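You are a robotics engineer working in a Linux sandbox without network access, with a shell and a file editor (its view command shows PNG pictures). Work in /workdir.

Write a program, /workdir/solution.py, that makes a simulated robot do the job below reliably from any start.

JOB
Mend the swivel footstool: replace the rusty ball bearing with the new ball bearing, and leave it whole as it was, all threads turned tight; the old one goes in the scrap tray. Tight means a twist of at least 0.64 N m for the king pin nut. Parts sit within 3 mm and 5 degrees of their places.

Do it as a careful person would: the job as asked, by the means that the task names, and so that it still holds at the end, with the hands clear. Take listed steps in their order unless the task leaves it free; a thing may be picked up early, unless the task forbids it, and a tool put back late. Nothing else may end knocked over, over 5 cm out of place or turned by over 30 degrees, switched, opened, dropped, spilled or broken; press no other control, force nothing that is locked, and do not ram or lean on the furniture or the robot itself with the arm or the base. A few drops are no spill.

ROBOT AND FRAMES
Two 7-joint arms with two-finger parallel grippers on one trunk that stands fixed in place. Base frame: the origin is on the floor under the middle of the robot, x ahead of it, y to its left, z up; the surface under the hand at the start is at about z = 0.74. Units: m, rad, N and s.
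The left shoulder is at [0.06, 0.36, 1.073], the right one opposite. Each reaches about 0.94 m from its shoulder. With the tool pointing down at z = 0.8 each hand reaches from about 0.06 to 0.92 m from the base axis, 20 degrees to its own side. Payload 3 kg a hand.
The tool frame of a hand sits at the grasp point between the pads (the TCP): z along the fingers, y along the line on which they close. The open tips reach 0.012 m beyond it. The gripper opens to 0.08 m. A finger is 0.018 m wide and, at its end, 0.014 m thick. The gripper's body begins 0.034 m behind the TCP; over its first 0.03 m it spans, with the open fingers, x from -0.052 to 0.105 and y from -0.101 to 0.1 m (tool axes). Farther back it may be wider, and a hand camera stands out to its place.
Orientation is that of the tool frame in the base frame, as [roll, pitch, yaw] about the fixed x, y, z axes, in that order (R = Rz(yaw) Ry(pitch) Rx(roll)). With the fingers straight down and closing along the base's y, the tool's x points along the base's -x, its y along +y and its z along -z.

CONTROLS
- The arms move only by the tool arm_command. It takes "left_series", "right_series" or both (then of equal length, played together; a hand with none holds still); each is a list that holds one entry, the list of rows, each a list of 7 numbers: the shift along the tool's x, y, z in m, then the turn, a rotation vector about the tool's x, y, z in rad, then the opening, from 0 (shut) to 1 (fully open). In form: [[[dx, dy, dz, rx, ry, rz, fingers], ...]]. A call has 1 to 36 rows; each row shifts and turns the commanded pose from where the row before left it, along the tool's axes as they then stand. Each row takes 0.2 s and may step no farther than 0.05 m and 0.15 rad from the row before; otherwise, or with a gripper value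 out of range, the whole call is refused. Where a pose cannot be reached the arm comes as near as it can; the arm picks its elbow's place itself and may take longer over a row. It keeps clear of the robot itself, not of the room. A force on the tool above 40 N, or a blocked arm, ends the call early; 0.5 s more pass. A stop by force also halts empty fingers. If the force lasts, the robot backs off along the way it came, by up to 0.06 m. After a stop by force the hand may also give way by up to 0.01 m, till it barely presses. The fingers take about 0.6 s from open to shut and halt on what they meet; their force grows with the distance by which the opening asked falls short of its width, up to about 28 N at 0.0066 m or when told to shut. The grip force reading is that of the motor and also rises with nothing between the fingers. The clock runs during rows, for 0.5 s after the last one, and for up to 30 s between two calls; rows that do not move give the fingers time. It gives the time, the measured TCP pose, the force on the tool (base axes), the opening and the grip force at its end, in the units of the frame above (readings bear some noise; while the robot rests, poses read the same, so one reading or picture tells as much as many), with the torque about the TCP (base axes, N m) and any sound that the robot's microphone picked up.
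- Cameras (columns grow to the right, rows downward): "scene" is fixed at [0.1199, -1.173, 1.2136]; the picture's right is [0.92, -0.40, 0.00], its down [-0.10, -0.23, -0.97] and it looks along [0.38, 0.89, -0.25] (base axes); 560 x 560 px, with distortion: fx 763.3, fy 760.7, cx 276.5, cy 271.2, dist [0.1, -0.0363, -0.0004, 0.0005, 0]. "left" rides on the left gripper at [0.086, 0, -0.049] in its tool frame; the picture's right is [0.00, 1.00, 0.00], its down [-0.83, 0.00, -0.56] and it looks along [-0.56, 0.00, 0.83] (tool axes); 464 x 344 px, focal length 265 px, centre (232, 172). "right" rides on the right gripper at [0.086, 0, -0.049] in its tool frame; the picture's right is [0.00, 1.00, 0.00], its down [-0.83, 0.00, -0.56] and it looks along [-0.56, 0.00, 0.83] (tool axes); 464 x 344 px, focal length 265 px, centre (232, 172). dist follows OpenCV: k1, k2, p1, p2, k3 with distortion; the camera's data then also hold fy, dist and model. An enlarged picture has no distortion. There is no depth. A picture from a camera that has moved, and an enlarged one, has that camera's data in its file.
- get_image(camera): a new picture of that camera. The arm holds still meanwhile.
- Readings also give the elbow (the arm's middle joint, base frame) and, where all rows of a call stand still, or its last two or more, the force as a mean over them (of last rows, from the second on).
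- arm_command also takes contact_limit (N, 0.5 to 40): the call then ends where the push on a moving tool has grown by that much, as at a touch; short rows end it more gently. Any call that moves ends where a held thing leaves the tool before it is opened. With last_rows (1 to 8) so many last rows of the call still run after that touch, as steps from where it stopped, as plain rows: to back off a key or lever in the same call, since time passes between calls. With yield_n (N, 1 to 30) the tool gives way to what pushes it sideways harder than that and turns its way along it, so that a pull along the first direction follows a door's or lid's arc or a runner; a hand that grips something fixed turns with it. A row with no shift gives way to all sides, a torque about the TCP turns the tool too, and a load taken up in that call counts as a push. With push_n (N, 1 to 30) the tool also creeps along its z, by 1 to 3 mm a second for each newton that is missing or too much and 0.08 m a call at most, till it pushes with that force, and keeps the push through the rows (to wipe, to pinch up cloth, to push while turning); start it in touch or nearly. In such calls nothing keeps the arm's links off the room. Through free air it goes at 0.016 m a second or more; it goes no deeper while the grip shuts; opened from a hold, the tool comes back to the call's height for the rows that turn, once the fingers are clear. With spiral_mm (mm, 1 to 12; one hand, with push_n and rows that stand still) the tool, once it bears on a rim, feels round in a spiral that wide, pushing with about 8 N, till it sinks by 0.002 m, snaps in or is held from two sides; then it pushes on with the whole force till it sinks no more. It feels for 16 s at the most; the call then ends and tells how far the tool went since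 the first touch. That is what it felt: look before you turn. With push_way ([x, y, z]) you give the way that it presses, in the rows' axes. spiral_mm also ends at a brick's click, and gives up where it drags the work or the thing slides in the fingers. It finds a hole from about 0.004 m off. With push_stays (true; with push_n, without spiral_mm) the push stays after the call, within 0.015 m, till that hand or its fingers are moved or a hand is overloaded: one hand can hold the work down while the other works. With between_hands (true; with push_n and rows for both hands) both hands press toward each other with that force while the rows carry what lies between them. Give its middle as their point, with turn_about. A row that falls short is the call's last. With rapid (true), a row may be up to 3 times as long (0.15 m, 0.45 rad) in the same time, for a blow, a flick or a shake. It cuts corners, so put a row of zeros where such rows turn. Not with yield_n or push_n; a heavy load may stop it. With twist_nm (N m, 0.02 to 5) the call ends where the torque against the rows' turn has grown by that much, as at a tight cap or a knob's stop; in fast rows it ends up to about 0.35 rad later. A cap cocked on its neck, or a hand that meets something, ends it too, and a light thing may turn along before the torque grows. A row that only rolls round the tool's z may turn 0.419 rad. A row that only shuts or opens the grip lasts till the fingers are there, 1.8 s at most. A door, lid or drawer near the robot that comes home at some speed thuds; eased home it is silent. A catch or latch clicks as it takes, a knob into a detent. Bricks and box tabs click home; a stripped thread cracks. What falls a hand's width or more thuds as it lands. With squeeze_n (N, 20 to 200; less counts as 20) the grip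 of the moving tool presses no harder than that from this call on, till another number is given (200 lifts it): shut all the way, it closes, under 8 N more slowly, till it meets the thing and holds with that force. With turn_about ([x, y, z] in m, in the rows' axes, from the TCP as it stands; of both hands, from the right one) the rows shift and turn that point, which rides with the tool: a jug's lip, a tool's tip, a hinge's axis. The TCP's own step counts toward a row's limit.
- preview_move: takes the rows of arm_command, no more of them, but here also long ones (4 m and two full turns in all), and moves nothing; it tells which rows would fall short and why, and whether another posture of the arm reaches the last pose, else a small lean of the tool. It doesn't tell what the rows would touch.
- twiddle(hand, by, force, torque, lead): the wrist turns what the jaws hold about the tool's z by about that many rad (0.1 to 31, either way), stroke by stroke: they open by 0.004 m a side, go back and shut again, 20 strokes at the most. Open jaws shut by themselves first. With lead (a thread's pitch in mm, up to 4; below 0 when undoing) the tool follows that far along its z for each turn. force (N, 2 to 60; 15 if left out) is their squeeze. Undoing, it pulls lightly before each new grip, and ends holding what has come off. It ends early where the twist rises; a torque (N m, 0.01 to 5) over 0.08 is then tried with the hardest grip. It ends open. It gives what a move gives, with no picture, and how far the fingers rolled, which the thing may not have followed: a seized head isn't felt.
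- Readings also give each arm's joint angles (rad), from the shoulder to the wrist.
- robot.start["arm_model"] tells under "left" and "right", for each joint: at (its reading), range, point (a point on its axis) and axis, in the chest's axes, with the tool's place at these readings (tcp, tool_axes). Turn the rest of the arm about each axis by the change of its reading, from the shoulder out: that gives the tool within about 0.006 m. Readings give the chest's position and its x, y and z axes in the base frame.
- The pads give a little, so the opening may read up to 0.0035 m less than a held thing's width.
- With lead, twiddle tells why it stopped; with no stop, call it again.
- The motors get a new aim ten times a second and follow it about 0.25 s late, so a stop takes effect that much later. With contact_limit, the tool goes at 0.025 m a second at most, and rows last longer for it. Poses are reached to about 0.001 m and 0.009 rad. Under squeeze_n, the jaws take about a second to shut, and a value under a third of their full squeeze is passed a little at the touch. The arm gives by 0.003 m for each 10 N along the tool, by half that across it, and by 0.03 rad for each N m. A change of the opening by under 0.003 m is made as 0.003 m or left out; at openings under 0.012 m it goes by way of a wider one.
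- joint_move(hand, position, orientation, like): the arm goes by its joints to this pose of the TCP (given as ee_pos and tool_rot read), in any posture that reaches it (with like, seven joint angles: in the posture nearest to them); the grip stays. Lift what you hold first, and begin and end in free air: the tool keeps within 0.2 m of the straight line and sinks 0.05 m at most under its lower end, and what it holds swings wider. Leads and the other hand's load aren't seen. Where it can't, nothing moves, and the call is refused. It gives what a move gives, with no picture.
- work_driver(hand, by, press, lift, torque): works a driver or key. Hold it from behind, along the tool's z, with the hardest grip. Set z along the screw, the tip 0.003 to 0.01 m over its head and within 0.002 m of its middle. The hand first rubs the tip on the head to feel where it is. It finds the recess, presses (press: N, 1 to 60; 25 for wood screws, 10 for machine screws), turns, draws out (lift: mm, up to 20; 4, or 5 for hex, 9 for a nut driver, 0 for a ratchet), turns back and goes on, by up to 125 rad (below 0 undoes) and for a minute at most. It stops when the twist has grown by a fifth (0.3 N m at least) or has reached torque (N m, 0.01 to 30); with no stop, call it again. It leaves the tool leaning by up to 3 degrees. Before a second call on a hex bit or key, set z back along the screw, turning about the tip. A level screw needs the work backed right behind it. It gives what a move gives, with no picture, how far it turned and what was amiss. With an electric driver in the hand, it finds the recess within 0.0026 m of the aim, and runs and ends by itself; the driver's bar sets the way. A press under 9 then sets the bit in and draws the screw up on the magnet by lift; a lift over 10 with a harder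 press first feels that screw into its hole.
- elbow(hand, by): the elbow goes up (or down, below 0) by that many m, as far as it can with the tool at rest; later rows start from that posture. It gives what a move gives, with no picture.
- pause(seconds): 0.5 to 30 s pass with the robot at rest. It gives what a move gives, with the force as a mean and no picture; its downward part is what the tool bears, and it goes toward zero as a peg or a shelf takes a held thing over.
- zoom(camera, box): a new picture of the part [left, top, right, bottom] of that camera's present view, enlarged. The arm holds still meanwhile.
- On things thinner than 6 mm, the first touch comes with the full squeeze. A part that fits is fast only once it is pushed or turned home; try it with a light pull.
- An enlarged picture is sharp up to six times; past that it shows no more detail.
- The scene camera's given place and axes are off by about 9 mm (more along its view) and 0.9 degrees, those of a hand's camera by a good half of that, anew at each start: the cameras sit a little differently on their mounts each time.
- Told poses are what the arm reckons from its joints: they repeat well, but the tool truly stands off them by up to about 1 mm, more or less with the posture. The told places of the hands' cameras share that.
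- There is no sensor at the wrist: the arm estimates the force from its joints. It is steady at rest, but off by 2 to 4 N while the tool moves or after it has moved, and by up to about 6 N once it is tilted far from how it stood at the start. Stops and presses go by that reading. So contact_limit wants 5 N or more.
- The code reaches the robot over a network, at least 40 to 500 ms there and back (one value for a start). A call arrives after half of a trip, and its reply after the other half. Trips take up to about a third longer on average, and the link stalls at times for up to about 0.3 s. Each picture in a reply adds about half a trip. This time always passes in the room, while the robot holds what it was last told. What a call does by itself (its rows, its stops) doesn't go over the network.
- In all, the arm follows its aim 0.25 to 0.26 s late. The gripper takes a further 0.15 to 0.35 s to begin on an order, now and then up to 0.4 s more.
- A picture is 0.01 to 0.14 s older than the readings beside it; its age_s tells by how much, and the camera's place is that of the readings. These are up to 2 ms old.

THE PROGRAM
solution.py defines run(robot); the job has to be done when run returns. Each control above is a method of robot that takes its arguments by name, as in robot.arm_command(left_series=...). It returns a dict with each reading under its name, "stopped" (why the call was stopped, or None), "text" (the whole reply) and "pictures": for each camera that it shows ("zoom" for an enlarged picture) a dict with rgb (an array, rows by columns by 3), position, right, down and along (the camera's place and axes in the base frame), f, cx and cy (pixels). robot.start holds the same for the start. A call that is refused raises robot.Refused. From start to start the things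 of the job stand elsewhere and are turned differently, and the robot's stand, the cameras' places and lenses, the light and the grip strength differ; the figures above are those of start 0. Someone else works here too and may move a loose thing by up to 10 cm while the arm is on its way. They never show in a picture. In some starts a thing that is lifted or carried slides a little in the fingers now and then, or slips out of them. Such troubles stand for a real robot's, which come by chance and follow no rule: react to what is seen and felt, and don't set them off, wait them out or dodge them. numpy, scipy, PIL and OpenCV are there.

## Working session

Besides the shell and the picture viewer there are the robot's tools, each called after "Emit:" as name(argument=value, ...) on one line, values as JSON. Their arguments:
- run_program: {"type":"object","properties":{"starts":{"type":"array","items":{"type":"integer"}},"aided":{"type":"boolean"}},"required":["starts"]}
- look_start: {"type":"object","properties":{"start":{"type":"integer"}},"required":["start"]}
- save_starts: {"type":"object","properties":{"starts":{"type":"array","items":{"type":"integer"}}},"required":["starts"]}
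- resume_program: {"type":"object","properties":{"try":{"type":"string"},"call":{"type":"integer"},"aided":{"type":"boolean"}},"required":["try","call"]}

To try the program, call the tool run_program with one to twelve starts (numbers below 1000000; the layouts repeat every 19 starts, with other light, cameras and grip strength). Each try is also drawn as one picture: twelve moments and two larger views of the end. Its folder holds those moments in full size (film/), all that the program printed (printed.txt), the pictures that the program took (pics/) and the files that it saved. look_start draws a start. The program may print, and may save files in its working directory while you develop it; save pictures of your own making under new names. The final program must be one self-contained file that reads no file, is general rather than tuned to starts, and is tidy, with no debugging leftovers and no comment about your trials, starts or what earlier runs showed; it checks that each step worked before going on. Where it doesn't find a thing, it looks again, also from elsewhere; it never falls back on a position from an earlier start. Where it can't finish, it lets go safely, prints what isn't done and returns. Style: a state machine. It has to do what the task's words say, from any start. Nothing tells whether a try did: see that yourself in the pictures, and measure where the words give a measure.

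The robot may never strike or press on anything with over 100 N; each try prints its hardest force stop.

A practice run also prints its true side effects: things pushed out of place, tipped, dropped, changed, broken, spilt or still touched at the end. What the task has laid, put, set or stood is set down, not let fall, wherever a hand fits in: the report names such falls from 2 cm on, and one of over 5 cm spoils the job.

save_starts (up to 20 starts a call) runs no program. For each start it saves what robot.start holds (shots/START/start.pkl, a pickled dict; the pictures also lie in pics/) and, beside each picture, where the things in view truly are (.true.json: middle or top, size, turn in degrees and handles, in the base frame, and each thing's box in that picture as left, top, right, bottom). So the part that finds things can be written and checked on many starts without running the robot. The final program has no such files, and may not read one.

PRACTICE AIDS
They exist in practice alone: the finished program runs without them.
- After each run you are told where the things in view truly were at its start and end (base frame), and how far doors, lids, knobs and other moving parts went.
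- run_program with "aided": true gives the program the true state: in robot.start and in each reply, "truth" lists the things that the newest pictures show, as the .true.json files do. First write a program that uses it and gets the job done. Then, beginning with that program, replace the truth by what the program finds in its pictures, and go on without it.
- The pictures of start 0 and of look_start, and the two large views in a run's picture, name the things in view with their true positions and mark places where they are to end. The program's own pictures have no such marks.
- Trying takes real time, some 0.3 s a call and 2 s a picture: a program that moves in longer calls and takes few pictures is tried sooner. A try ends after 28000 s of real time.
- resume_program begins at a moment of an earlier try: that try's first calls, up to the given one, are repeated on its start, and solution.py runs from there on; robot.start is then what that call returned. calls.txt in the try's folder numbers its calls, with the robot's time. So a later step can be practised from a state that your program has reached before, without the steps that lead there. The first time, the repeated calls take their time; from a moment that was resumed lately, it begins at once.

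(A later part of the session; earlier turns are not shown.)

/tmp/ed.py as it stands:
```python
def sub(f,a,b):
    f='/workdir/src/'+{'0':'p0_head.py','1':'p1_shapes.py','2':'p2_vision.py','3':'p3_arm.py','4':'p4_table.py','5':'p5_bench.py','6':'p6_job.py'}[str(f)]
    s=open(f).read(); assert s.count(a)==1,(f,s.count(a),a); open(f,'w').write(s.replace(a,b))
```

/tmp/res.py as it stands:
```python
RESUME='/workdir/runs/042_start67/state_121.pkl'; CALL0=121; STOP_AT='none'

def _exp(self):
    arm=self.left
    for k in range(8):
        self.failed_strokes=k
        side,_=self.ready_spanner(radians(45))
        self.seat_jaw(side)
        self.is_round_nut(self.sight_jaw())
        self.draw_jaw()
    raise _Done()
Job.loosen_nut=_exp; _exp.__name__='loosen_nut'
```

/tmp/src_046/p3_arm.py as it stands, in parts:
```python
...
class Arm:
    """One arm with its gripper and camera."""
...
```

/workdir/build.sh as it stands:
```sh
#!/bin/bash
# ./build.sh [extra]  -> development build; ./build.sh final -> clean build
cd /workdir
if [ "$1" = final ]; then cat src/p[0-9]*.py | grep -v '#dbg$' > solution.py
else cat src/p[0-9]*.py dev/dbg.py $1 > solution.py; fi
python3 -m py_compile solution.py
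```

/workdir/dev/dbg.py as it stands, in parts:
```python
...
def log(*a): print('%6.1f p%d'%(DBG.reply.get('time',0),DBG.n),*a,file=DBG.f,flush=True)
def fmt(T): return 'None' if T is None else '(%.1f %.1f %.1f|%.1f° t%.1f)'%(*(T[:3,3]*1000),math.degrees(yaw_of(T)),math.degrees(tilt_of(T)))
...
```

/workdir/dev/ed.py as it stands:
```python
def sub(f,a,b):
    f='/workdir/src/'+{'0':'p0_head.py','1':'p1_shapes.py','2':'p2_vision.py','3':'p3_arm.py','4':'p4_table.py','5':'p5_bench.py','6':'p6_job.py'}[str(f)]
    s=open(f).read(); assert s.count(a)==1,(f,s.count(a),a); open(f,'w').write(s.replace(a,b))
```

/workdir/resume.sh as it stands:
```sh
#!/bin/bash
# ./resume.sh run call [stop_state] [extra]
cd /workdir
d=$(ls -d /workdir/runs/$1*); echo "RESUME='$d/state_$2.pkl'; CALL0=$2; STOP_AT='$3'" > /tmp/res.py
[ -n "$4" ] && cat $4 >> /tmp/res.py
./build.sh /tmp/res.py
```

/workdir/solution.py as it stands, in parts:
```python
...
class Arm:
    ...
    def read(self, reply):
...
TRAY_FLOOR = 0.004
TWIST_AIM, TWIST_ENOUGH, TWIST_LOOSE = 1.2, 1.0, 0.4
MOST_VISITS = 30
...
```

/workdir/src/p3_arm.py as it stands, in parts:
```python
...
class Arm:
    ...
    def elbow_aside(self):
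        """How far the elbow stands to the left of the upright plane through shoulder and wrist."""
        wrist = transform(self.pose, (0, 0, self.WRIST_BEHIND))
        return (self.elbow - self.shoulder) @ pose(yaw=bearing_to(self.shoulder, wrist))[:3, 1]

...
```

```bash
cd /workdir && ./resume.sh 046_start76 494 fit_seat && echo ok
```

```text
ok
```

Emit:
resume_program(try="046_start76", call=494, aided=true)

```text
start 76: the program ran to its end; ended at 1162 s after 79 calls; force stops 0; side effects: none; picture: runs/047_start76/film.png
truly, at the start (base frame, m): footstool base middle [0.582, 0.16, 0.812], turned -78.0 degrees; new ball bearing middle [0.629, -0.108, 0.745], turned -116.0 degrees; seat cross middle [0.582, 0.16, 0.871], turned -78.0 degrees; round wooden seat middle [0.582, 0.16, 0.886], turned -78.0 degrees; swivel scrap top [0.64, -0.254, 0.744], turned -83.0 degrees; spanner middle [0.495, -0.21, 0.745], turned -111.0 degrees; scrap tray middle [0.64, -0.254, 0.752], turned -83.0 degrees; leaflet middle [0.823, -0.259, 0.873], turned -89.0 degrees
truly, at the end (base frame, m): footstool base middle [0.577, 0.159, 0.812], turned -78.0 degrees; seat cross middle [0.578, 0.158, 0.871], turned -47.0 degrees; round wooden seat middle [0.46, 0.486, 0.763], turned 18.0 degrees; rusty ball bearing middle [0.64, -0.254, 0.749], turned -128.0 degrees; swivel scrap top [0.64, -0.254, 0.744], turned -83.0 degrees; spanner middle [0.495, -0.21, 0.745], turned -110.0 degrees; scrap tray middle [0.64, -0.254, 0.752], turned -83.0 degrees; leaflet middle [0.823, -0.259, 0.873], turned -89.0 degrees
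```

```bash
cd /workdir && grep -av "tint\|other way\|sight\|grip " runs/047_start76/log.txt | cut -c1-200
```

```text
   0.0 p0 STATE tighten_nut call 498 real 1277 rss 90
   0.0 p0 STATE tighten_nut call 498 real 1277 rss 90
1047.0 p1 strokes [(-36, -16), (24, -50)] failed 0
1050.2 p2 strokes [(24, -50), (-36, -14)] failed 0
1071.2 p3 weave 4.3 [-0.3 -0.8 -1.6]
1073.3 p3 jaw in 1.8 [ 1.6  7.1 -2.1]
1073.3 p4 jaw offset [ 1.34  1.55 -0.5 ] turn -0.7
1078.8 p4 JOINTS right (520.0 101.6 899.8|45.1° t37.9) [ 0.83  0.47 -0.14  2.2  -0.52 -0.21  0.48]
1081.1 p4 JOINTS right (519.8 101.7 889.2|45.1° t38.0) [ 0.86  0.5  -0.17  2.2  -0.5  -0.24  0.48]
1081.1 p4 steady True (519.8 101.7 889.2|45.1° t38.0) (520.4 101.9 891.1|45.1° t38.0) 0.46130705749006473
1083.3 p4 JOINTS right (519.5 101.4 887.3|45.1° t38.6) [ 0.88  0.51 -0.19  2.2  -0.49 -0.26  0.48]
1083.3 p4 press [-2.5 -7.  21.6] [ 2.61 -0.71 34.  ] (519.5 101.4 887.3|45.1° t38.6) (519.5 101.4 875.9|45.1° t38.0)
1084.9 p4 JOINTS right (519.4 101.3 886.9|45.0° t39.1) [ 0.89  0.51 -0.21  2.2  -0.48 -0.28  0.47]
1084.9 p4 press [-2.1 -6.  31.4] [ 2.61 -0.71 34.  ] (519.4 101.3 886.9|45.0° t39.1) (518.0 99.9 870.1|45.1° t38.0)
1086.1 p4 JOINTS right (519.3 101.3 886.9|45.1° t39.5) [ 0.91  0.52 -0.22  2.2  -0.47 -0.29  0.47]
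1086.1 p4 press [ 2.5 -2.7 31.9] [ 2.61 -0.71 34.  ] (519.3 101.3 886.9|45.1° t39.5) (516.3 98.2 868.6|45.1° t38.0)
1095.2 p4 twists [0.   0.36 0.76 0.91 1.05 0.92 1.09 1.3  1.26] to 18.9° right [-0.8 -0.7 34.1] widths [0.  0.  0.  0.  0.  0.  0.  0.4]
1096.6 p4 eased 0.0171 [-0.8  0.5  2.3] [-0.2  -0.02 -0.13]
1096.6 p5 slid [-0.01  1.69]
1099.7 p5 drawn [-0.3 -1.5 -1.4]
1104.3 p5 JOINTS right (518.1 102.3 895.5|45.3° t39.7) [ 0.91  0.49 -0.22  2.21 -0.47 -0.28  0.47]
1112.9 p6 jaw offset [ 1.16  1.08 -0.28] turn -1.8
1112.9 p6 STATE return_spanner call 543 real 1457 rss 101
1123.2 p7 set down spanner False 0.3 (383.7 45.2 746.4|136.0° t0.0)
1142.4 p9 lowered False -1.1 tips 0.5
1144.0 p9 closed on spanner 0.0171 40.3 (-81.9 -1.6 -5.9|-179.8° t0.1) [ 3.1  0.7 -1.8]
1157.5 p10 set down spanner False 1.2 (463.2 -296.1 746.4|-111.0° t0.0)
1161.6 p11 STATE return_spanner call 573 real 1517 rss 102
1161.6 p11 STATE fit_seat call 573 real 1517 rss 102
1161.6 p11 END real 1517
```

```bash
cd /workdir && for d in runs/046_* runs/042_*; do echo "== $d"; grep -a "twists\|STATE tighten_nut\|STATE return_sp\|sight left nut" $d/log.txt | awk '/STATE tighten_nut/{t=1; if(!s){print "   before:",last; s=1}} /sight left nut/{last=$0; sub(/.*TRUE/,"",last)} /twists/{x=$0; sub(/right.*/,"",x); print (t?"  T":"  L"), x} /STATE return_sp/{if(!r){print "   after:",last; r=1}}' | cut -c1-170; done
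```

```text
== runs/046_start61
  L  295.0 p50 twists [0.   0.49 1.5  1.48 1.57 1.27 1.2  0.82 0.57 0.24 0.1  0.18 0.03 0.16 0.06] to 45.0° 
   before: (677 189 880 58.0° tilt 0)
  T 1273.8 p117 twists [0.   0.44 0.81 0.74 0.98 1.09 1.25 1.27] to 17.2° 
   after: (677 189 880 48.0° tilt 0)
== runs/046_start62
  L  305.1 p55 twists [ 0.    0.65  1.35  1.42  1.16  0.9   0.65  0.47  0.29 -0.09  0.09 -0.2  -0.1  -0.06 -0.03] to 45.0° 
   before: (769 299 880 69.0° tilt 0)
  T 1095.9 p110 twists [0.   0.42 0.79 0.64 1.05 1.02 1.03 1.31 1.27] to 20.6° 
   after: (769 299 880 54.0° tilt 0)
== runs/046_start64
  L  278.3 p50 twists [0.   0.5  1.34 1.42 1.37 1.22 1.04 0.72 0.55 0.46 0.29 0.28 0.16 0.24 0.27] to 45.0° 
   before: (585 173 880 114.0° tilt 0)
  T 1181.0 p114 twists [0.   0.63 0.82 0.98 1.07 1.14 1.12 1.26 1.44] to 17.2° 
  T 1368.7 p127 twists [0.   0.19 1.11 1.23 1.32] to 10.3° 
  T 1696.3 p162 twists [0.   0.45 1.31 1.49] to 8.6° 
   after: (585 172 880 97.0° tilt 0)
== runs/046_start67
  L  217.2 p47 twists [ 0.    0.78  1.24  1.33  1.36  0.81  0.9   0.6   0.28  0.16  0.06  0.23 -0.01  0.04  0.02] to 45.0° 
   before: (640 352 880 12.0° tilt 0)
  T  977.1 p101 twists [0.   0.19 0.6  0.88 0.91 0.94 1.02 1.06 1.31 1.16] to 20.6° 
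   after: (641 352 880 -2.0° tilt 0)
== runs/046_start71
  L  252.7 p50 twists [0.   0.49 1.32 1.37 1.27 0.95 0.84 0.76 0.5  0.21 0.25 0.19 0.38] to 39.6° 
   before: (683 153 880 55.0° tilt 0)
  T 1037.0 p104 twists [0.   0.55 0.81 0.84 0.73 1.1  1.13 1.33] to 17.2° 
   after: (683 153 880 44.0° tilt 0)
== runs/046_start72
  L  341.9 p49 twists [0.   0.86 1.41 1.3  1.29 1.02 0.75 0.49 0.5  0.27 0.08 0.03] to 36.0° 
   before: (797 282 880 127.0° tilt 0)
  T 1281.8 p102 twists [0.   0.31 0.76 0.8  0.95 0.97 1.2  1.25] to 17.2° 
   after: (797 282 880 115.0° tilt 0)
== runs/046_start73
  L  293.2 p47 twists [ 0.    0.99  1.4   1.48  1.14  1.07  0.77  0.68  0.3  -0.02  0.15  0.23  0.18  0.12] to 41.4° 
   before: (633 318 880 70.0° tilt 0)
  T 1257.5 p105 twists [0.   0.35 0.69 0.67 0.64 1.01 1.21 1.13 1.2  1.5 ] to 24.1° 
   after: (630 317 880 53.0° tilt 0)
== runs/046_start74
  L  217.9 p48 twists [0.   0.59 1.4  1.36 1.2  1.14 0.9  0.69 0.41 0.29 0.2  0.31 0.28 0.23 0.2 ] to 45.0° 
   before: (719 366 880 15.0° tilt 0)
  T 1002.8 p102 twists [0.   0.36 0.61 0.8  0.85 0.9  0.97 1.08 1.19 1.31] to 22.3° 
   after: (719 366 880 0.0° tilt 0)
== runs/046_start75
  L  314.2 p49 twists [0.   0.91 1.17 1.38 1.08 0.99 0.83 0.63 0.49 0.13 0.17 0.18 0.08 0.16 0.16] to 45.0° 
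   before: (798 236 880 124.0° tilt 0)
  T 1304.2 p112 twists [0.   0.38 0.65 0.88 0.82 0.92 1.08 1.2  1.15 1.18 1.42] to 22.3° 
   after: (798 236 880 108.0° tilt 0)
== runs/046_start76
  L  271.9 p50 twists [0.   0.49 1.5  1.54 1.32 1.34 0.89 0.58 0.58 0.28 0.09 0.11 0.14 0.08 0.05] to 45.0° 
   before: (577 159 880 53.0° tilt 0)
  T 1114.9 p110 twists [0.   0.6  0.9  0.96 0.92 0.83 0.88 1.04 1.23] to 16.0° 
  T 1182.7 p116 twists [0.   0.46 1.1  1.22 1.08 1.24 1.28] to 13.8° 
  T 1250.7 p122 twists [0.   0.01 1.34 1.36] to 8.6° 
   after: (577 158 880 34.0° tilt 0)
== runs/046_start77
  L  268.2 p50 twists [0.   0.85 1.59 1.53 1.34 1.18 1.1  0.58 0.53 0.12 0.2  0.29 0.41] to 39.6° 
   before: (571 246 880 -179.0° tilt 0)
  T 1109.7 p112 twists [0.   0.36 0.54 0.68 0.87 0.75 0.83] to 16.0° 
  T 1177.1 p118 twists [0.   0.05 1.05 1.16 1.27] to 10.3° 
   after: (572 246 880 168.0° tilt 0)
== runs/046_start78
  L  303.3 p54 twists [0.   0.96 1.56 1.46 1.29 1.22 0.86 0.95 0.54 0.33 0.35 0.41 0.44 0.32 0.52] to 45.0° 
  L  357.4 p59 twists [0.   0.23 0.21 0.19 0.24 0.19] to 16.2° 
   before: (785 168 880 118.0° tilt 0)
  T 1561.1 p187 twists [0.   0.66 0.86 0.9  0.8  1.15 1.11 1.2  1.47] to 17.2° 
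   after: (785 168 880 106.0° tilt 0)
== runs/042_start59
  L  260.2 p51 twists [0.   0.74 1.47 1.44 1.31 1.29 0.99 0.97 0.59 0.22 0.19 0.44 0.24 0.36 0.36] to 45.0° 
   before: (784 167 880 120.0° tilt 0)
  T 1111.1 p112 twists [0.   0.32 0.49 0.67 0.88 0.93 1.08 1.06 1.3  1.24] to 22.3° 
  T 1239.7 p130 twists [0.   0.46 1.55 1.69] to 8.6° 
   after: (785 173 880 98.0° tilt 0)
== runs/042_start60
  L  222.7 p47 twists [0.   0.44 1.39 1.31 1.3  1.08 1.2  0.9  0.67 0.33 0.32 0.37 0.23 0.27 0.25] to 45.0° 
   before: (606 282 880 126.0° tilt 0)
  T 1074.1 p106 twists [0.   0.42 0.54 1.   1.   0.99 1.37 1.28] to 17.2° 
   after: (605 282 880 114.0° tilt 0)
== runs/042_start61
  L  408.2 p62 twists [0.   0.5  1.31 1.55 1.65 1.43 1.09 0.91 0.6  0.36 0.1  0.24 0.24 0.14 0.18] to 45.0° 
== runs/042_start62
  L  272.0 p53 twists [ 0.    0.89  1.32  1.32  1.2   0.85  0.94  0.56  0.34  0.24  0.16  0.07 -0.17  0.14  0.03] to 45.0° 
   before: (769 299 880 69.0° tilt 0)
  T 1300.8 p157 twists [0.   0.54 0.83 0.98 0.91 1.07 1.21 1.24] to 15.5° 
   after: (769 299 880 58.0° tilt 0)
== runs/042_start63
  L  274.2 p50 twists [0.   0.12 1.14 1.44 1.27 1.14 0.95 0.86 0.66 0.24 0.3  0.31 0.09] to 39.6° 
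   before: (579 328 880 10.0° tilt 0)
  T 1155.9 p129 twists [0.   0.44 0.82 0.8  0.87 0.97 1.03 1.04 1.13 1.2  1.34] to 20.6° 
   after: (579 328 880 -4.0° tilt 0)
== runs/042_start64
  L  295.2 p50 twists [ 0.    0.3   1.35  1.36  1.19  1.22  1.1   0.68  0.46  0.28  0.16 -0.    0.16  0.14  0.2 ] to 45.0° 
   before: (585 173 880 114.0° tilt 0)
  T 1283.0 p118 twists [0.   0.35 0.6  0.83 0.87 1.06 1.13 1.1 ] to 16.0° 
== runs/042_start65
  L  291.5 p57 twists [0.   0.77 1.33 1.47 1.44 1.36 1.05 0.86 0.39 0.26 0.17 0.11 0.16 0.21 0.17] to 45.0° 
   before: (585 233 880 60.0° tilt 0)
  T 1235.0 p191 twists [0.   0.53 0.77 0.97 1.13 1.19 1.23] to 15.5° 
   after: (585 233 880 51.0° tilt 0)
== runs/042_start66
  L  264.2 p52 twists [0.   0.73 1.46 1.48 1.39 1.24 0.97 0.75 0.61] to 25.2° 
  L  440.2 p69 twists [0.   0.73 0.84 0.38 0.34 0.43 0.33 0.48 0.27 0.37 0.23 0.15 0.14 0.43 0.48] to 45.0° 
   before: (680 335 880 -108.0° tilt 0)
  T 1328.6 p151 twists [0.   0.53 0.87 0.94 0.99 1.1  1.1  1.17 1.23] to 17.2° 
   after: (680 335 880 -119.0° tilt 0)
== runs/042_start67
  L  425.1 p65 twists [0.   0.63 1.4  1.45 1.46 1.21 0.92 0.7  0.47 0.35 0.15 0.17 0.26 0.22 0.24] to 45.0° 
   before: (637 349 880 -107.0° tilt 0)
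  T 1364.8 p141 twists [0.   0.15 0.59 0.72 0.99 1.03 1.3  1.49] to 18.9° 
   after: (633 343 880 -118.0° tilt 0)
== runs/042_start68
  L  254.1 p49 twists [0.   0.51 1.18 1.4  1.53 1.57] to 17.2° 
  L  320.0 p54 twists [0.   0.57 1.32 1.15 1.15 0.82 0.58 0.48 0.23 0.33 0.09 0.18 0.11 0.14 0.02] to 45.0° 
   before: (683 241 880 63.0° tilt 0)
  T 1105.3 p104 twists [0.   0.46 0.83 0.92 1.03 1.13 0.95 1.16 1.09 1.45] to 18.9° 
   after: (683 241 880 52.0° tilt 0)
== runs/042_start69
  L  239.8 p47 twists [0.   0.98 1.68 1.72 1.64 1.29 1.2  1.02 0.66 0.62] to 28.8° 
  L  308.9 p52 twists [0.   0.18 0.16 0.33 0.4  0.3  0.25 0.33 0.29 0.44 0.27 0.26 0.04 0.05 0.04] to 45.0° 
   before: (682 348 880 12.0° tilt 0)
  T 1208.4 p116 twists [0.   0.69 0.78 1.   0.98 1.06 1.2  1.23] to 17.2° 
   after: (682 348 880 0.0° tilt 0)
== runs/042_start70
  L  283.4 p50 twists [0.   0.69 1.49 1.46 1.41 1.33 0.97 0.71 0.56] to 25.2° 
  L  402.9 p61 twists [ 0.    0.57  0.58  0.28  0.36  0.26  0.21  0.24  0.39  0.22 -0.05 -0.01 -0.05  0.03  0.16] to 45.0° 
   before: (579 260 880 124.0° tilt 0)
  T 1223.7 p117 twists [0.   0.4  0.74 0.76 0.83 0.93 0.91 0.99 1.12] to 20.0° 
   after: (580 260 880 111.0° tilt 0)
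```

```bash
cd /workdir && python3 - <<'E'
exec(open('dev/ed.py').read())
sub(6,"TWIST_AIM, TWIST_ENOUGH, TWIST_LOOSE = 1.2, 1.0, 0.4","TWIST_AIM, TWIST_ENOUGH, TWIST_LOOSE = 1.25, 1.1, 0.4")
E
./build.sh final && python3 dev/lint.py | tail -4; grep -n "DBG\|log(\|_peek\|_checkpoint\|_state\|_resume\|open(" solution.py; rm -rf /tmp/src_048; cp -r src /tmp/src_048
```

```text
unused globals {'run'}
unused methods set() unused attrs set()
unknown attrs {'TOOL_AXES', 'CELL', 'WRIST_ASIDE', 'FULL_OPENING', 'MIDDLE', 'WRIST_BEHIND'}
long []
762:    logs = np.log(np.asarray(colours, np.float32) + 8.0)
786:        logs = np.log(colours + 8.0)
822:    def is_open(self, points):
1248:        return thing.lowest(place) > TABLE - slack and self.table.is_open(transform(place, thing.shape.points))
1256:            if 0.165 < np.ptp(along) < 0.225 and np.median(np.abs(across)) < 0.0023 and self.table.is_open(points):
```

Emit:
run_program(starts=[79,80,81,82,83,84,85,86,87,88,89,90])

```text
start 79: the program ran to its end; ended at 1192 s after 565 calls; force stops 0; side effects: none; picture: runs/048_start79/film.png
truly, at the start (base frame, m): footstool base middle [0.606, 0.281, 0.812], turned -8.0 degrees; new ball bearing middle [0.717, 0.013, 0.745], turned -103.0 degrees; seat cross middle [0.606, 0.281, 0.871], turned -8.0 degrees; round wooden seat middle [0.606, 0.281, 0.886], turned -8.0 degrees; swivel scrap top [0.711, -0.14, 0.744], turned -92.0 degrees; spanner middle [0.587, -0.025, 0.745], turned -109.0 degrees; scrap tray middle [0.711, -0.14, 0.752], turned -92.0 degrees; leaflet middle [0.9, -0.04, 0.873], turned -90.0 degrees
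truly, at the end (base frame, m): footstool base middle [0.604, 0.281, 0.812], turned -7.0 degrees; bearing ring middle [0.605, 0.281, 0.862], turned -23.0 degrees; seat cross middle [0.603, 0.28, 0.871], turned -7.0 degrees; round wooden seat middle [0.604, 0.279, 0.886], turned -7.0 degrees; king pin nut middle [0.604, 0.281, 0.88], turned 51.0 degrees; rusty ball bearing middle [0.712, -0.14, 0.749], turned -79.0 degrees; swivel scrap top [0.711, -0.14, 0.744], turned -92.0 degrees
Trying again, since the nut is not where it was.
The footstool is mended.

start 80: the program ran to its end; ended at 1235 s after 639 calls; force stops 0; side effects: none; picture: runs/048_start80/film.png
truly, at the start (base frame, m): footstool base middle [0.677, 0.189, 0.812], turned -85.0 degrees; new ball bearing middle [0.762, -0.062, 0.745], turned -79.0 degrees; bearing ring middle [0.677, 0.189, 0.862], turned -85.0 degrees; seat cross middle [0.677, 0.189, 0.871], turned -85.0 degrees; round wooden seat middle [0.677, 0.189, 0.886], turned -85.0 degrees; king pin nut middle [0.677, 0.189, 0.88], turned -85.0 degrees; rusty ball bearing middle [0.677, 0.189, 0.853], turned -85.0 degrees; swivel scrap top [0.794, -0.294, 0.744], turned -103.0 degrees; spanner middle [0.609, -0.216, 0.745], turned -56.0 degrees; scrap tray middle [0.794, -0.294, 0.752], turned -103.0 degrees
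truly, at the end (base frame, m): footstool base middle [0.675, 0.194, 0.812], turned -83.0 degrees; new ball bearing middle [0.676, 0.194, 0.853], turned -22.0 degrees; bearing ring middle [0.676, 0.193, 0.862], turned -100.0 degrees; seat cross middle [0.675, 0.194, 0.871], turned -83.0 degrees; round wooden seat middle [0.675, 0.194, 0.886], turned -84.0 degrees; king pin nut middle [0.675, 0.194, 0.88], turned 45.0 degrees; rusty ball bearing middle [0.792, -0.293, 0.749], turned -171.0 degrees; swivel scrap top [0.794, -0.294, 0.744], turned -103.0 degrees; spanner middle [0.608, -0.217, 0.745], turned -55.0 degrees
The footstool is mended.

start 81: the program ran to its end; ended at 1423 s after 707 calls; force stops 0; side effects: none; picture: runs/048_start81/film.png
truly, at the start (base frame, m): footstool base middle [0.77, 0.299, 0.812], turned -82.0 degrees; new ball bearing middle [0.767, -0.019, 0.745], turned -123.0 degrees; bearing ring middle [0.77, 0.299, 0.862], turned -82.0 degrees; seat cross middle [0.77, 0.299, 0.871], turned -82.0 degrees; round wooden seat middle [0.77, 0.299, 0.886], turned -82.0 degrees; rusty ball bearing middle [0.77, 0.299, 0.853], turned -82.0 degrees; swivel scrap top [0.769, -0.163, 0.744], turned -115.0 degrees; spanner middle [0.618, -0.084, 0.745], turned -79.0 degrees; scrap tray middle [0.769, -0.163, 0.752], turned -115.0 degrees; leaflet middle [0.97, -0.129, 0.873], turned -94.0 degrees
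truly, at the end (base frame, m): footstool base middle [0.769, 0.3, 0.812], turned -82.0 degrees; new ball bearing middle [0.77, 0.3, 0.853], turned -139.0 degrees; bearing ring middle [0.77, 0.299, 0.862], turned -107.0 degrees; seat cross middle [0.77, 0.3, 0.871], turned -81.0 degrees; round wooden seat middle [0.77, 0.3, 0.886], turned -82.0 degrees; king pin nut middle [0.769, 0.3, 0.88], turned 54.0 degrees; rusty ball bearing middle [0.767, -0.161, 0.749], turned 167.0 degrees; swivel scrap top [0.769, -0.163, 0.744], turned -115.0 degrees
Trying again, since the rusty bearing slipped out of the fingers.
Trying again, since the new bearing slipped out of the fingers.
Trying again, since the new bearing slipped out of the fingers.
Trying again, since the new bearing slipped out of the fingers.
Trying again, since the new bearing slipped out of the fingers.
Trying again, since the spanner slipped out of the fingers.
The footstool is mended.

start 82: the program ran to its end; ended at 1269 s after 606 calls; force stops 0; side effects: none; picture: runs/048_start82/film.png
truly, at the start (base frame, m): footstool base middle [0.579, 0.332, 0.812], turned -44.0 degrees; new ball bearing middle [0.632, 0.056, 0.745], turned -81.0 degrees; seat cross middle [0.579, 0.332, 0.871], turned -44.0 degrees; round wooden seat middle [0.579, 0.332, 0.886], turned -44.0 degrees; king pin nut middle [0.579, 0.332, 0.88], turned -44.0 degrees; swivel scrap top [0.64, -0.137, 0.744], turned -97.0 degrees; spanner middle [0.51, -0.008, 0.745], turned -79.0 degrees
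truly, at the end (base frame, m): footstool base middle [0.577, 0.332, 0.812], turned -44.0 degrees; bearing ring middle [0.578, 0.332, 0.862], turned -9.0 degrees; seat cross middle [0.578, 0.332, 0.871], turned -44.0 degrees; round wooden seat middle [0.578, 0.332, 0.886], turned -44.0 degrees; rusty ball bearing middle [0.641, -0.137, 0.749], turned -51.0 degrees; swivel scrap top [0.64, -0.137, 0.744], turned -97.0 degrees
Trying again, since the new bearing slipped out of the fingers.
Trying again, since the ring is not where it was.
Trying again, since the ring slipped out of the fingers.
The footstool is mended.

start 83: the program ran to its end; ended at 1209 s after 582 calls; force stops 0; side effects: none; picture: runs/048_start83/film.png
truly, at the start (base frame, m): footstool base middle [0.585, 0.172, 0.812], turned -20.0 degrees; new ball bearing middle [0.69, -0.076, 0.745], turned -119.0 degrees; seat cross middle [0.585, 0.172, 0.871], turned -20.0 degrees; round wooden seat middle [0.585, 0.172, 0.886], turned -20.0 degrees; swivel scrap top [0.692, -0.274, 0.744], turned -99.0 degrees; spanner middle [0.578, -0.211, 0.745], turned -86.0 degrees; scrap tray middle [0.692, -0.274, 0.752], turned -99.0 degrees
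truly, at the end (base frame, m): footstool base middle [0.584, 0.172, 0.812], turned -20.0 degrees; bearing ring middle [0.585, 0.172, 0.862], turned -40.0 degrees; seat cross middle [0.584, 0.172, 0.871], turned -20.0 degrees; round wooden seat middle [0.584, 0.172, 0.886], turned -20.0 degrees; king pin nut middle [0.584, 0.172, 0.88], turned 98.0 degrees; rusty ball bearing middle [0.693, -0.275, 0.749], turned -112.0 degrees; swivel scrap top [0.692, -0.274, 0.744], turned -99.0 degrees; spanner middle [0.577, -0.211, 0.745], turned -85.0 degrees
Trying again, since the rusty bearing slipped out of the fingers.
The footstool is mended.

start 84: the program ran to its end; ended at 1432 s after 718 calls; force stops 0; side effects: none; picture: runs/048_start84/film.png
truly, at the start (base frame, m): footstool base middle [0.589, 0.23, 0.812], turned -43.0 degrees; new ball bearing middle [0.599, -0.096, 0.745], turned -106.0 degrees; seat cross middle [0.589, 0.23, 0.871], turned -43.0 degrees; round wooden seat middle [0.589, 0.23, 0.886], turned -43.0 degrees; king pin nut middle [0.589, 0.23, 0.88], turned -43.0 degrees; swivel scrap top [0.645, -0.206, 0.744], turned -90.0 degrees; spanner middle [0.507, -0.103, 0.745], turned -81.0 degrees; scrap tray middle [0.645, -0.206, 0.752], turned -90.0 degrees
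truly, at the end (base frame, m): footstool base middle [0.588, 0.23, 0.812], turned -43.0 degrees; bearing ring middle [0.589, 0.23, 0.862], turned -180.0 degrees; seat cross middle [0.588, 0.23, 0.871], turned -42.0 degrees; round wooden seat middle [0.588, 0.23, 0.886], turned -43.0 degrees; king pin nut middle [0.588, 0.23, 0.88], turned 102.0 degrees; rusty ball bearing middle [0.643, -0.205, 0.749], turned -94.0 degrees; swivel scrap top [0.645, -0.206, 0.744], turned -90.0 degrees
Trying again, since the spanner slipped out of the fingers.
Trying again, since the fingers missed the spanner.
Trying again, since the fingers came down on top of the spanner.
Trying again, since the left hand met something on its way down.
Trying again, since the spanner slipped out of the fingers.
Trying again, since the rusty bearing slipped out of the fingers.
Trying again, since the spanner slipped out of the fingers.
The footstool is mended.

start 85: the program ran to its end; ended at 1436 s after 613 calls; force stops 0; side effects: none; picture: runs/048_start85/film.png
truly, at the start (base frame, m): footstool base middle [0.682, 0.331, 0.812], turned -91.0 degrees; new ball bearing middle [0.793, 0.135, 0.745], turned -85.0 degrees; seat cross middle [0.682, 0.331, 0.871], turned -91.0 degrees; round wooden seat middle [0.682, 0.331, 0.886], turned -91.0 degrees; swivel scrap top [0.737, -0.062, 0.744], turned -93.0 degrees; spanner middle [0.613, -0.03, 0.745], turned -82.0 degrees; scrap tray middle [0.737, -0.062, 0.752], turned -93.0 degrees
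truly, at the end (base frame, m): footstool base middle [0.68, 0.333, 0.812], turned -90.0 degrees; bearing ring middle [0.681, 0.333, 0.862], turned -93.0 degrees; seat cross middle [0.681, 0.334, 0.871], turned -89.0 degrees; round wooden seat middle [0.68, 0.334, 0.886], turned -89.0 degrees; rusty ball bearing middle [0.738, -0.063, 0.749], turned -169.0 degrees; swivel scrap top [0.737, -0.062, 0.744], turned -93.0 degrees
The footstool is mended.

start 86: the program ran to its end; ended at 1121 s after 517 calls; force stops 0; side effects: none; picture: runs/048_start86/film.png
truly, at the start (base frame, m): footstool base middle [0.64, 0.352, 0.812], turned -121.0 degrees; new ball bearing middle [0.699, 0.08, 0.745], turned -105.0 degrees; bearing ring middle [0.64, 0.352, 0.862], turned -121.0 degrees; seat cross middle [0.64, 0.352, 0.871], turned -121.0 degrees; round wooden seat middle [0.64, 0.352, 0.886], turned -121.0 degrees; swivel scrap top [0.755, -0.107, 0.744], turned -104.0 degrees; spanner middle [0.579, 0.014, 0.745], turned -117.0 degrees
truly, at the end (base frame, m): footstool base middle [0.64, 0.351, 0.812], turned -121.0 degrees; bearing ring middle [0.64, 0.351, 0.862], turned -122.0 degrees; seat cross middle [0.641, 0.351, 0.871], turned -120.0 degrees; round wooden seat middle [0.641, 0.351, 0.886], turned -119.0 degrees; king pin nut middle [0.64, 0.351, 0.88], turned -5.0 degrees; rusty ball bearing middle [0.754, -0.106, 0.749], turned 137.0 degrees; swivel scrap top [0.755, -0.107, 0.744], turned -104.0 degrees
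The footstool is mended.

start 87: the program ran to its end; ended at 1423 s after 572 calls; force stops 0; side effects: none; picture: runs/048_start87/film.png
truly, at the start (base frame, m): footstool base middle [0.684, 0.239, 0.812], turned -82.0 degrees; new ball bearing middle [0.624, -0.063, 0.745], turned -105.0 degrees; bearing ring middle [0.684, 0.239, 0.862], turned -82.0 degrees; seat cross middle [0.684, 0.239, 0.871], turned -82.0 degrees; round wooden seat middle [0.684, 0.239, 0.886], turned -82.0 degrees; king pin nut middle [0.684, 0.239, 0.88], turned -82.0 degrees; rusty ball bearing middle [0.684, 0.239, 0.853], turned -82.0 degrees; swivel scrap top [0.708, -0.272, 0.744], turned -91.0 degrees; spanner middle [0.497, -0.076, 0.745], turned -66.0 degrees
truly, at the end (base frame, m): footstool base middle [0.679, 0.247, 0.812], turned -77.0 degrees; new ball bearing middle [0.679, 0.247, 0.853], turned -86.0 degrees; bearing ring middle [0.679, 0.247, 0.862], turned -63.0 degrees; seat cross middle [0.679, 0.247, 0.871], turned -77.0 degrees; round wooden seat middle [0.679, 0.247, 0.886], turned -77.0 degrees; king pin nut middle [0.679, 0.247, 0.88], turned 50.0 degrees; rusty ball bearing middle [0.707, -0.273, 0.749], turned -157.0 degrees; swivel scrap top [0.708, -0.272, 0.744], turned -91.0 degrees
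The footstool is mended.

start 88: the program ran to its end; ended at 1137 s after 550 calls; force stops 0; side effects: none; picture: runs/048_start88/film.png
truly, at the start (base frame, m): footstool base middle [0.683, 0.345, 0.812], turned -93.0 degrees; new ball bearing middle [0.755, 0.024, 0.745], turned -76.0 degrees; seat cross middle [0.683, 0.345, 0.871], turned -93.0 degrees; round wooden seat middle [0.683, 0.345, 0.886], turned -93.0 degrees; king pin nut middle [0.683, 0.345, 0.88], turned -93.0 degrees; swivel scrap top [0.737, -0.114, 0.744], turned -110.0 degrees; spanner middle [0.59, 0.031, 0.745], turned -106.0 degrees; scrap tray middle [0.737, -0.114, 0.752], turned -110.0 degrees
truly, at the end (base frame, m): footstool base middle [0.68, 0.347, 0.812], turned -92.0 degrees; bearing ring middle [0.681, 0.347, 0.862], turned -72.0 degrees; seat cross middle [0.681, 0.346, 0.871], turned -92.0 degrees; round wooden seat middle [0.681, 0.347, 0.886], turned -92.0 degrees; king pin nut middle [0.68, 0.347, 0.88], turned -5.0 degrees; rusty ball bearing middle [0.736, -0.114, 0.749], turned 177.0 degrees; swivel scrap top [0.737, -0.114, 0.744], turned -110.0 degrees
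The footstool is mended.

start 89: the program ran to its end; ended at 745 s after 407 calls; force stops 0; side effects: none; picture: runs/048_start89/film.png
truly, at the start (base frame, m): footstool base middle [0.584, 0.255, 0.812], turned -39.0 degrees; new ball bearing middle [0.701, -0.005, 0.745], turned -67.0 degrees; bearing ring middle [0.584, 0.255, 0.862], turned -39.0 degrees; seat cross middle [0.584, 0.255, 0.871], turned -39.0 degrees; round wooden seat middle [0.584, 0.255, 0.886], turned -39.0 degrees; swivel scrap top [0.661, -0.247, 0.744], turned -98.0 degrees; spanner middle [0.487, -0.126, 0.745], turned -80.0 degrees
truly, at the end (base frame, m): footstool base middle [0.581, 0.259, 0.812], turned -37.0 degrees; new ball bearing middle [0.701, -0.005, 0.745], turned -67.0 degrees; seat cross middle [0.581, 0.26, 0.871], turned -37.0 degrees; round wooden seat middle [0.414, 0.59, 0.763], turned 34.0 degrees; king pin nut middle [0.416, 0.382, 0.744], turned -117.0 degrees; swivel scrap top [0.661, -0.247, 0.744], turned -98.0 degrees; spanner middle [0.616, 0.472, 0.745], turned 12.0 degrees; scrap tray middle [0.661, -0.247, 0.752], turned -98.0 degrees
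Trying again, since the left arm fell short of its way.
Trying again, since the left arm fell short of its way.
Trying again, since the left arm fell short of its way.
Trying again, since the left arm fell short of its way.
Trying again, since the left arm fell short of its way.
Trying again, since the left arm fell short of its way.
Trying again, since the left arm fell short of its way.
Trying again, since the left arm fell short of its way.
Trying again, since the left arm fell short of its way.
Trying again, since the left arm fell short of its way.
Trying again, since the left arm fell short of its way.
Trying again, since the left arm fell short of its way.
Trying again, since the left arm fell short of its way.
Trying again, since the left arm fell short of its way.
Trying again, since the left arm fell short of its way.
Trying again, since the left arm fell short of its way.
Trying again, since the left arm fell short of its way.
Trying again, since the left arm fell short of its way.
Trying again, since the left arm fell short of its way.
Trying again, since the left arm fell short of its way.
Trying again, since the left arm fell short of its way.
Trying again, since the left arm fell short of its way.
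Trying again, since the left arm fell short of its way.
Trying again, since the left arm fell short of its way.
Trying again, since the left arm fell short of its way.
Trying again, since the left arm fell short of its way.
Trying again, since the left arm fell short of its way.
Leaving a step undone, since it does not come right.
Not done: the rusty bearing is not in the tray; the new bearing is not in the stool; the nut is not tightened; the spanner is not back in its place; the seat is not back on.

start 90: the program ran to its end; ended at 1426 s after 614 calls; force stops 0; side effects: none; picture: runs/048_start90/film.png
truly, at the start (base frame, m): footstool base middle [0.685, 0.153, 0.812], turned -62.0 degrees; new ball bearing middle [0.613, -0.14, 0.745], turned -52.0 degrees; seat cross middle [0.685, 0.153, 0.871], turned -62.0 degrees; round wooden seat middle [0.685, 0.153, 0.886], turned -62.0 degrees; king pin nut middle [0.685, 0.153, 0.88], turned -62.0 degrees; swivel scrap top [0.691, -0.266, 0.744], turned -106.0 degrees; spanner middle [0.528, -0.183, 0.745], turned -88.0 degrees; scrap tray middle [0.691, -0.266, 0.752], turned -106.0 degrees
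truly, at the end (base frame, m): footstool base middle [0.685, 0.154, 0.812], turned -62.0 degrees; bearing ring middle [0.686, 0.153, 0.862], turned -77.0 degrees; seat cross middle [0.686, 0.153, 0.871], turned -61.0 degrees; round wooden seat middle [0.687, 0.153, 0.886], turned -61.0 degrees; king pin nut middle [0.685, 0.154, 0.88], turned 42.0 degrees; rusty ball bearing middle [0.692, -0.266, 0.749], turned -151.0 degrees; swivel scrap top [0.691, -0.266, 0.744], turned -106.0 degrees; spanner middle [0.527, -0.183, 0.745], turned -88.0 degrees
Trying again, since the spanner slipped out of the fingers.
Trying again, since the spanner slipped out of the fingers.
The footstool is mended.
```

```bash
cd /workdir; ls runs/048_start89; wc -l runs/048_start89/calls.txt; sed -n '225,275p' runs/048_start89/calls.txt | cut -c1-260
```

```text
calls.txt
film
film.png
pics
printed.txt
solution.py
407 runs/048_start89/calls.txt
225 334.8 s arm_command
226 335.9 s arm_command
227 336.8 s arm_command
228 337.9 s arm_command
229 338.9 s arm_command
230 339.9 s arm_command
231 339.9 s zoom
232 343.0 s arm_command
233 345.2 s arm_command
234 347.6 s arm_command
235 349.8 s arm_command
236 353.4 s arm_command
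237 354.4 s arm_command
238 355.4 s arm_command
239 363.1 s arm_command
240 364.9 s arm_command
241 365.0 s zoom
242 366.1 s arm_command
243 368.7 s arm_command
244 370.1 s arm_command
245 371.5 s arm_command
246 372.9 s arm_command
247 373.0 s zoom
248 374.7 s arm_command
249 379.7 s arm_command
250 380.7 s arm_command
251 380.8 s zoom
252 382.1 s arm_command
253 385.1 s arm_command
254 422.1 s twiddle
255 424.0 s arm_command
256 425.0 s arm_command
257 428.6 s arm_command
258 429.6 s arm_command
259 429.7 s zoom
260 430.9 s arm_command
261 431.0 s zoom
262 432.4 s arm_command
263 435.4 s arm_command
264 472.2 s twiddle
265 474.1 s arm_command
266 475.6 s arm_command
267 478.6 s arm_command
268 479.6 s arm_command
269 479.6 s zoom
270 479.9 s zoom
271 481.6 s arm_command
272 484.6 s arm_command
273 550.0 s twiddle
274 551.8 s arm_command
275 553.3 s arm_command
```

View /workdir/runs/048_start89/film.png

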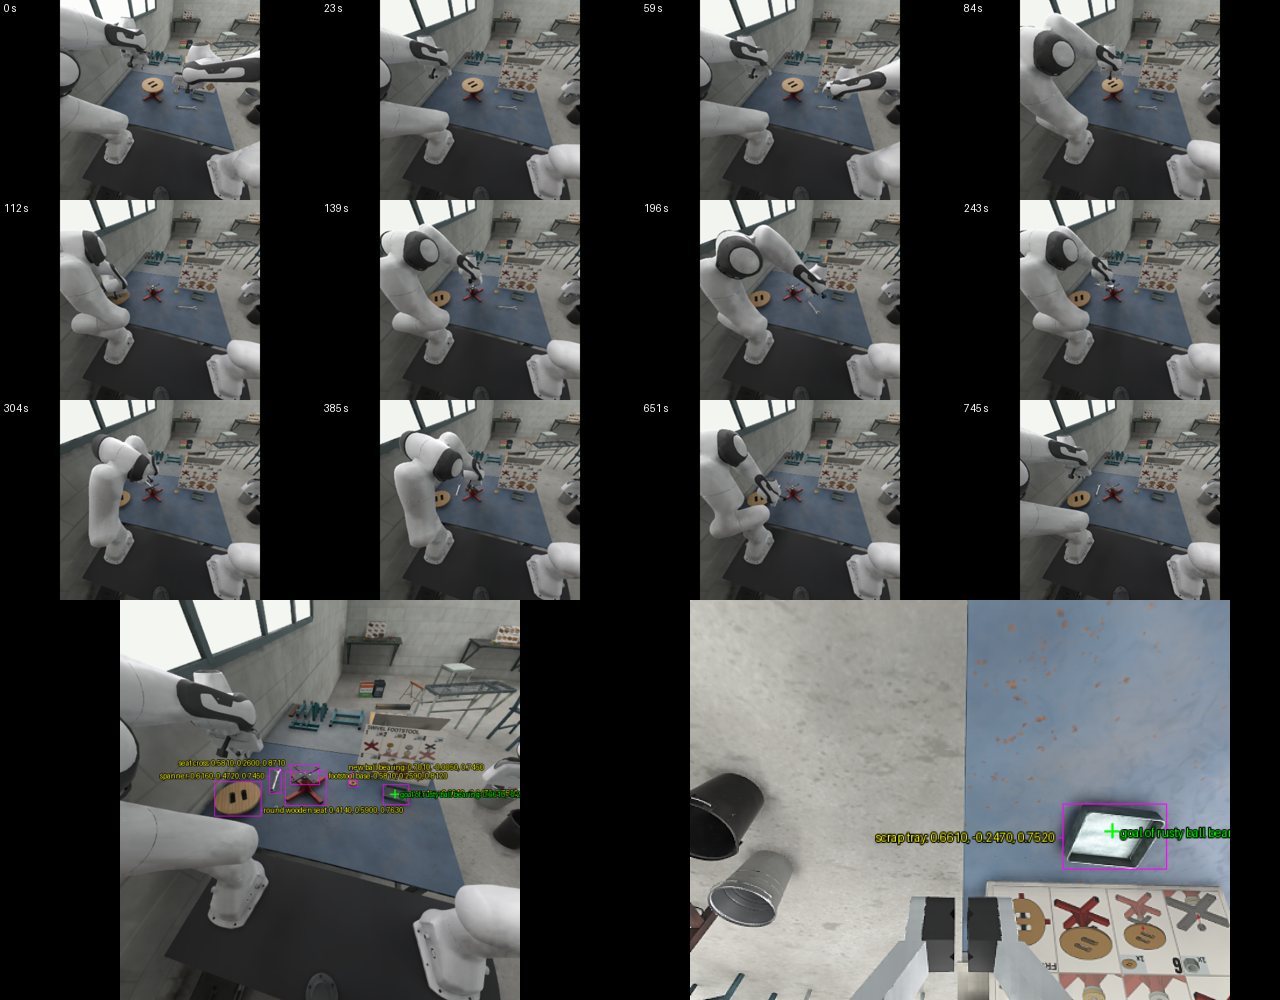

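```bash
cd /workdir && sed -n '276,330p' runs/048_start89/calls.txt | cut -c1-60 | tr '\n' ';'; echo "STOP_AT='scrap_bearing'" > /tmp/x.py; cat >> /tmp/x.py <<'E'
_tr=Arm.take_reply
def _tr2(self,reply):
    try: return _tr(self,reply)
    finally: log('Q',self.side,fmt(self.pose),self.joints,'aside %.2f'%self.elbow_aside())
Arm.take_reply=_tr2
E
./build.sh /tmp/x.py
```

```text
276 557.5 s arm_command;277 558.5 s arm_command;278 558.6 s zoom;279 558.9 s zoom;280 560.3 s arm_command;281 561.3 s arm_command;282 562.3 s arm_command;283 565.5 s arm_command;284 587.2 s twiddle;285 589.8 s arm_command;286 591.0 s elbow;287 593.2 s arm_command;288 599.8 s arm_command;289 599.9 s zoom;290 601.0 s arm_command;291 602.8 s arm_command;292 604.7 s arm_command;293 604.8 s zoom;294 605.7 s arm_command;295 607.5 s arm_command;296 609.3 s arm_command;297 609.4 s zoom;298 610.3 s arm_command;299 612.1 s arm_command;300 613.9 s arm_command;301 614.0 s zoom;302 614.9 s arm_command;303 616.7 s arm_command;304 618.5 s arm_command;305 618.6 s zoom;306 619.5 s arm_command;307 621.3 s arm_command;308 623.1 s arm_command;309 623.2 s zoom;310 624.1 s arm_command;311 625.9 s arm_command;312 627.7 s arm_command;313 627.8 s zoom;314 628.7 s arm_command;315 630.5 s arm_command;316 632.3 s arm_command;317 632.4 s zoom;318 633.4 s arm_command;319 635.2 s arm_command;320 637.0 s arm_command;321 637.1 s zoom;322 638.0 s arm_command;323 639.8 s arm_command;324 641.6 s arm_command;325 641.7 s zoom;326 642.6 s arm_command;327 644.4 s arm_command;328 646.2 s arm_command;329 646.3 s zoom;330 647.2 s arm_command;
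```

Emit:
run_program(starts=[89], aided=true)

```text
start 89: the program ran to its end; ended at 730 s after 355 calls; force stops 0; side effects: swivel worn is still touched; picture: runs/049_start89/film.png
truly, at the start (base frame, m): footstool base middle [0.584, 0.255, 0.812], turned -39.0 degrees; new ball bearing middle [0.701, -0.005, 0.745], turned -67.0 degrees; bearing ring middle [0.584, 0.255, 0.862], turned -39.0 degrees; seat cross middle [0.584, 0.255, 0.871], turned -39.0 degrees; round wooden seat middle [0.584, 0.255, 0.886], turned -39.0 degrees; swivel scrap top [0.661, -0.247, 0.744], turned -98.0 degrees; spanner middle [0.487, -0.126, 0.745], turned -80.0 degrees
truly, at the end (base frame, m): footstool base middle [0.583, 0.259, 0.812], turned -38.0 degrees; new ball bearing middle [0.701, -0.005, 0.745], turned -67.0 degrees; bearing ring middle [0.415, 0.111, 0.744], turned -62.0 degrees; seat cross middle [0.806, 0.426, 0.744], turned -40.0 degrees; round wooden seat middle [0.414, 0.591, 0.763], turned 33.0 degrees; rusty ball bearing middle [0.583, 0.259, 0.914], turned -36.0 degrees; swivel scrap top [0.661, -0.247, 0.744], turned -98.0 degrees; spanner middle [0.6, 0.486, 0.745], turned 13.0 degrees; scrap tray middle [0.661, -0.247, 0.752], turned -98.0 degrees
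Trying again, since the spanner slipped out of the fingers.
```

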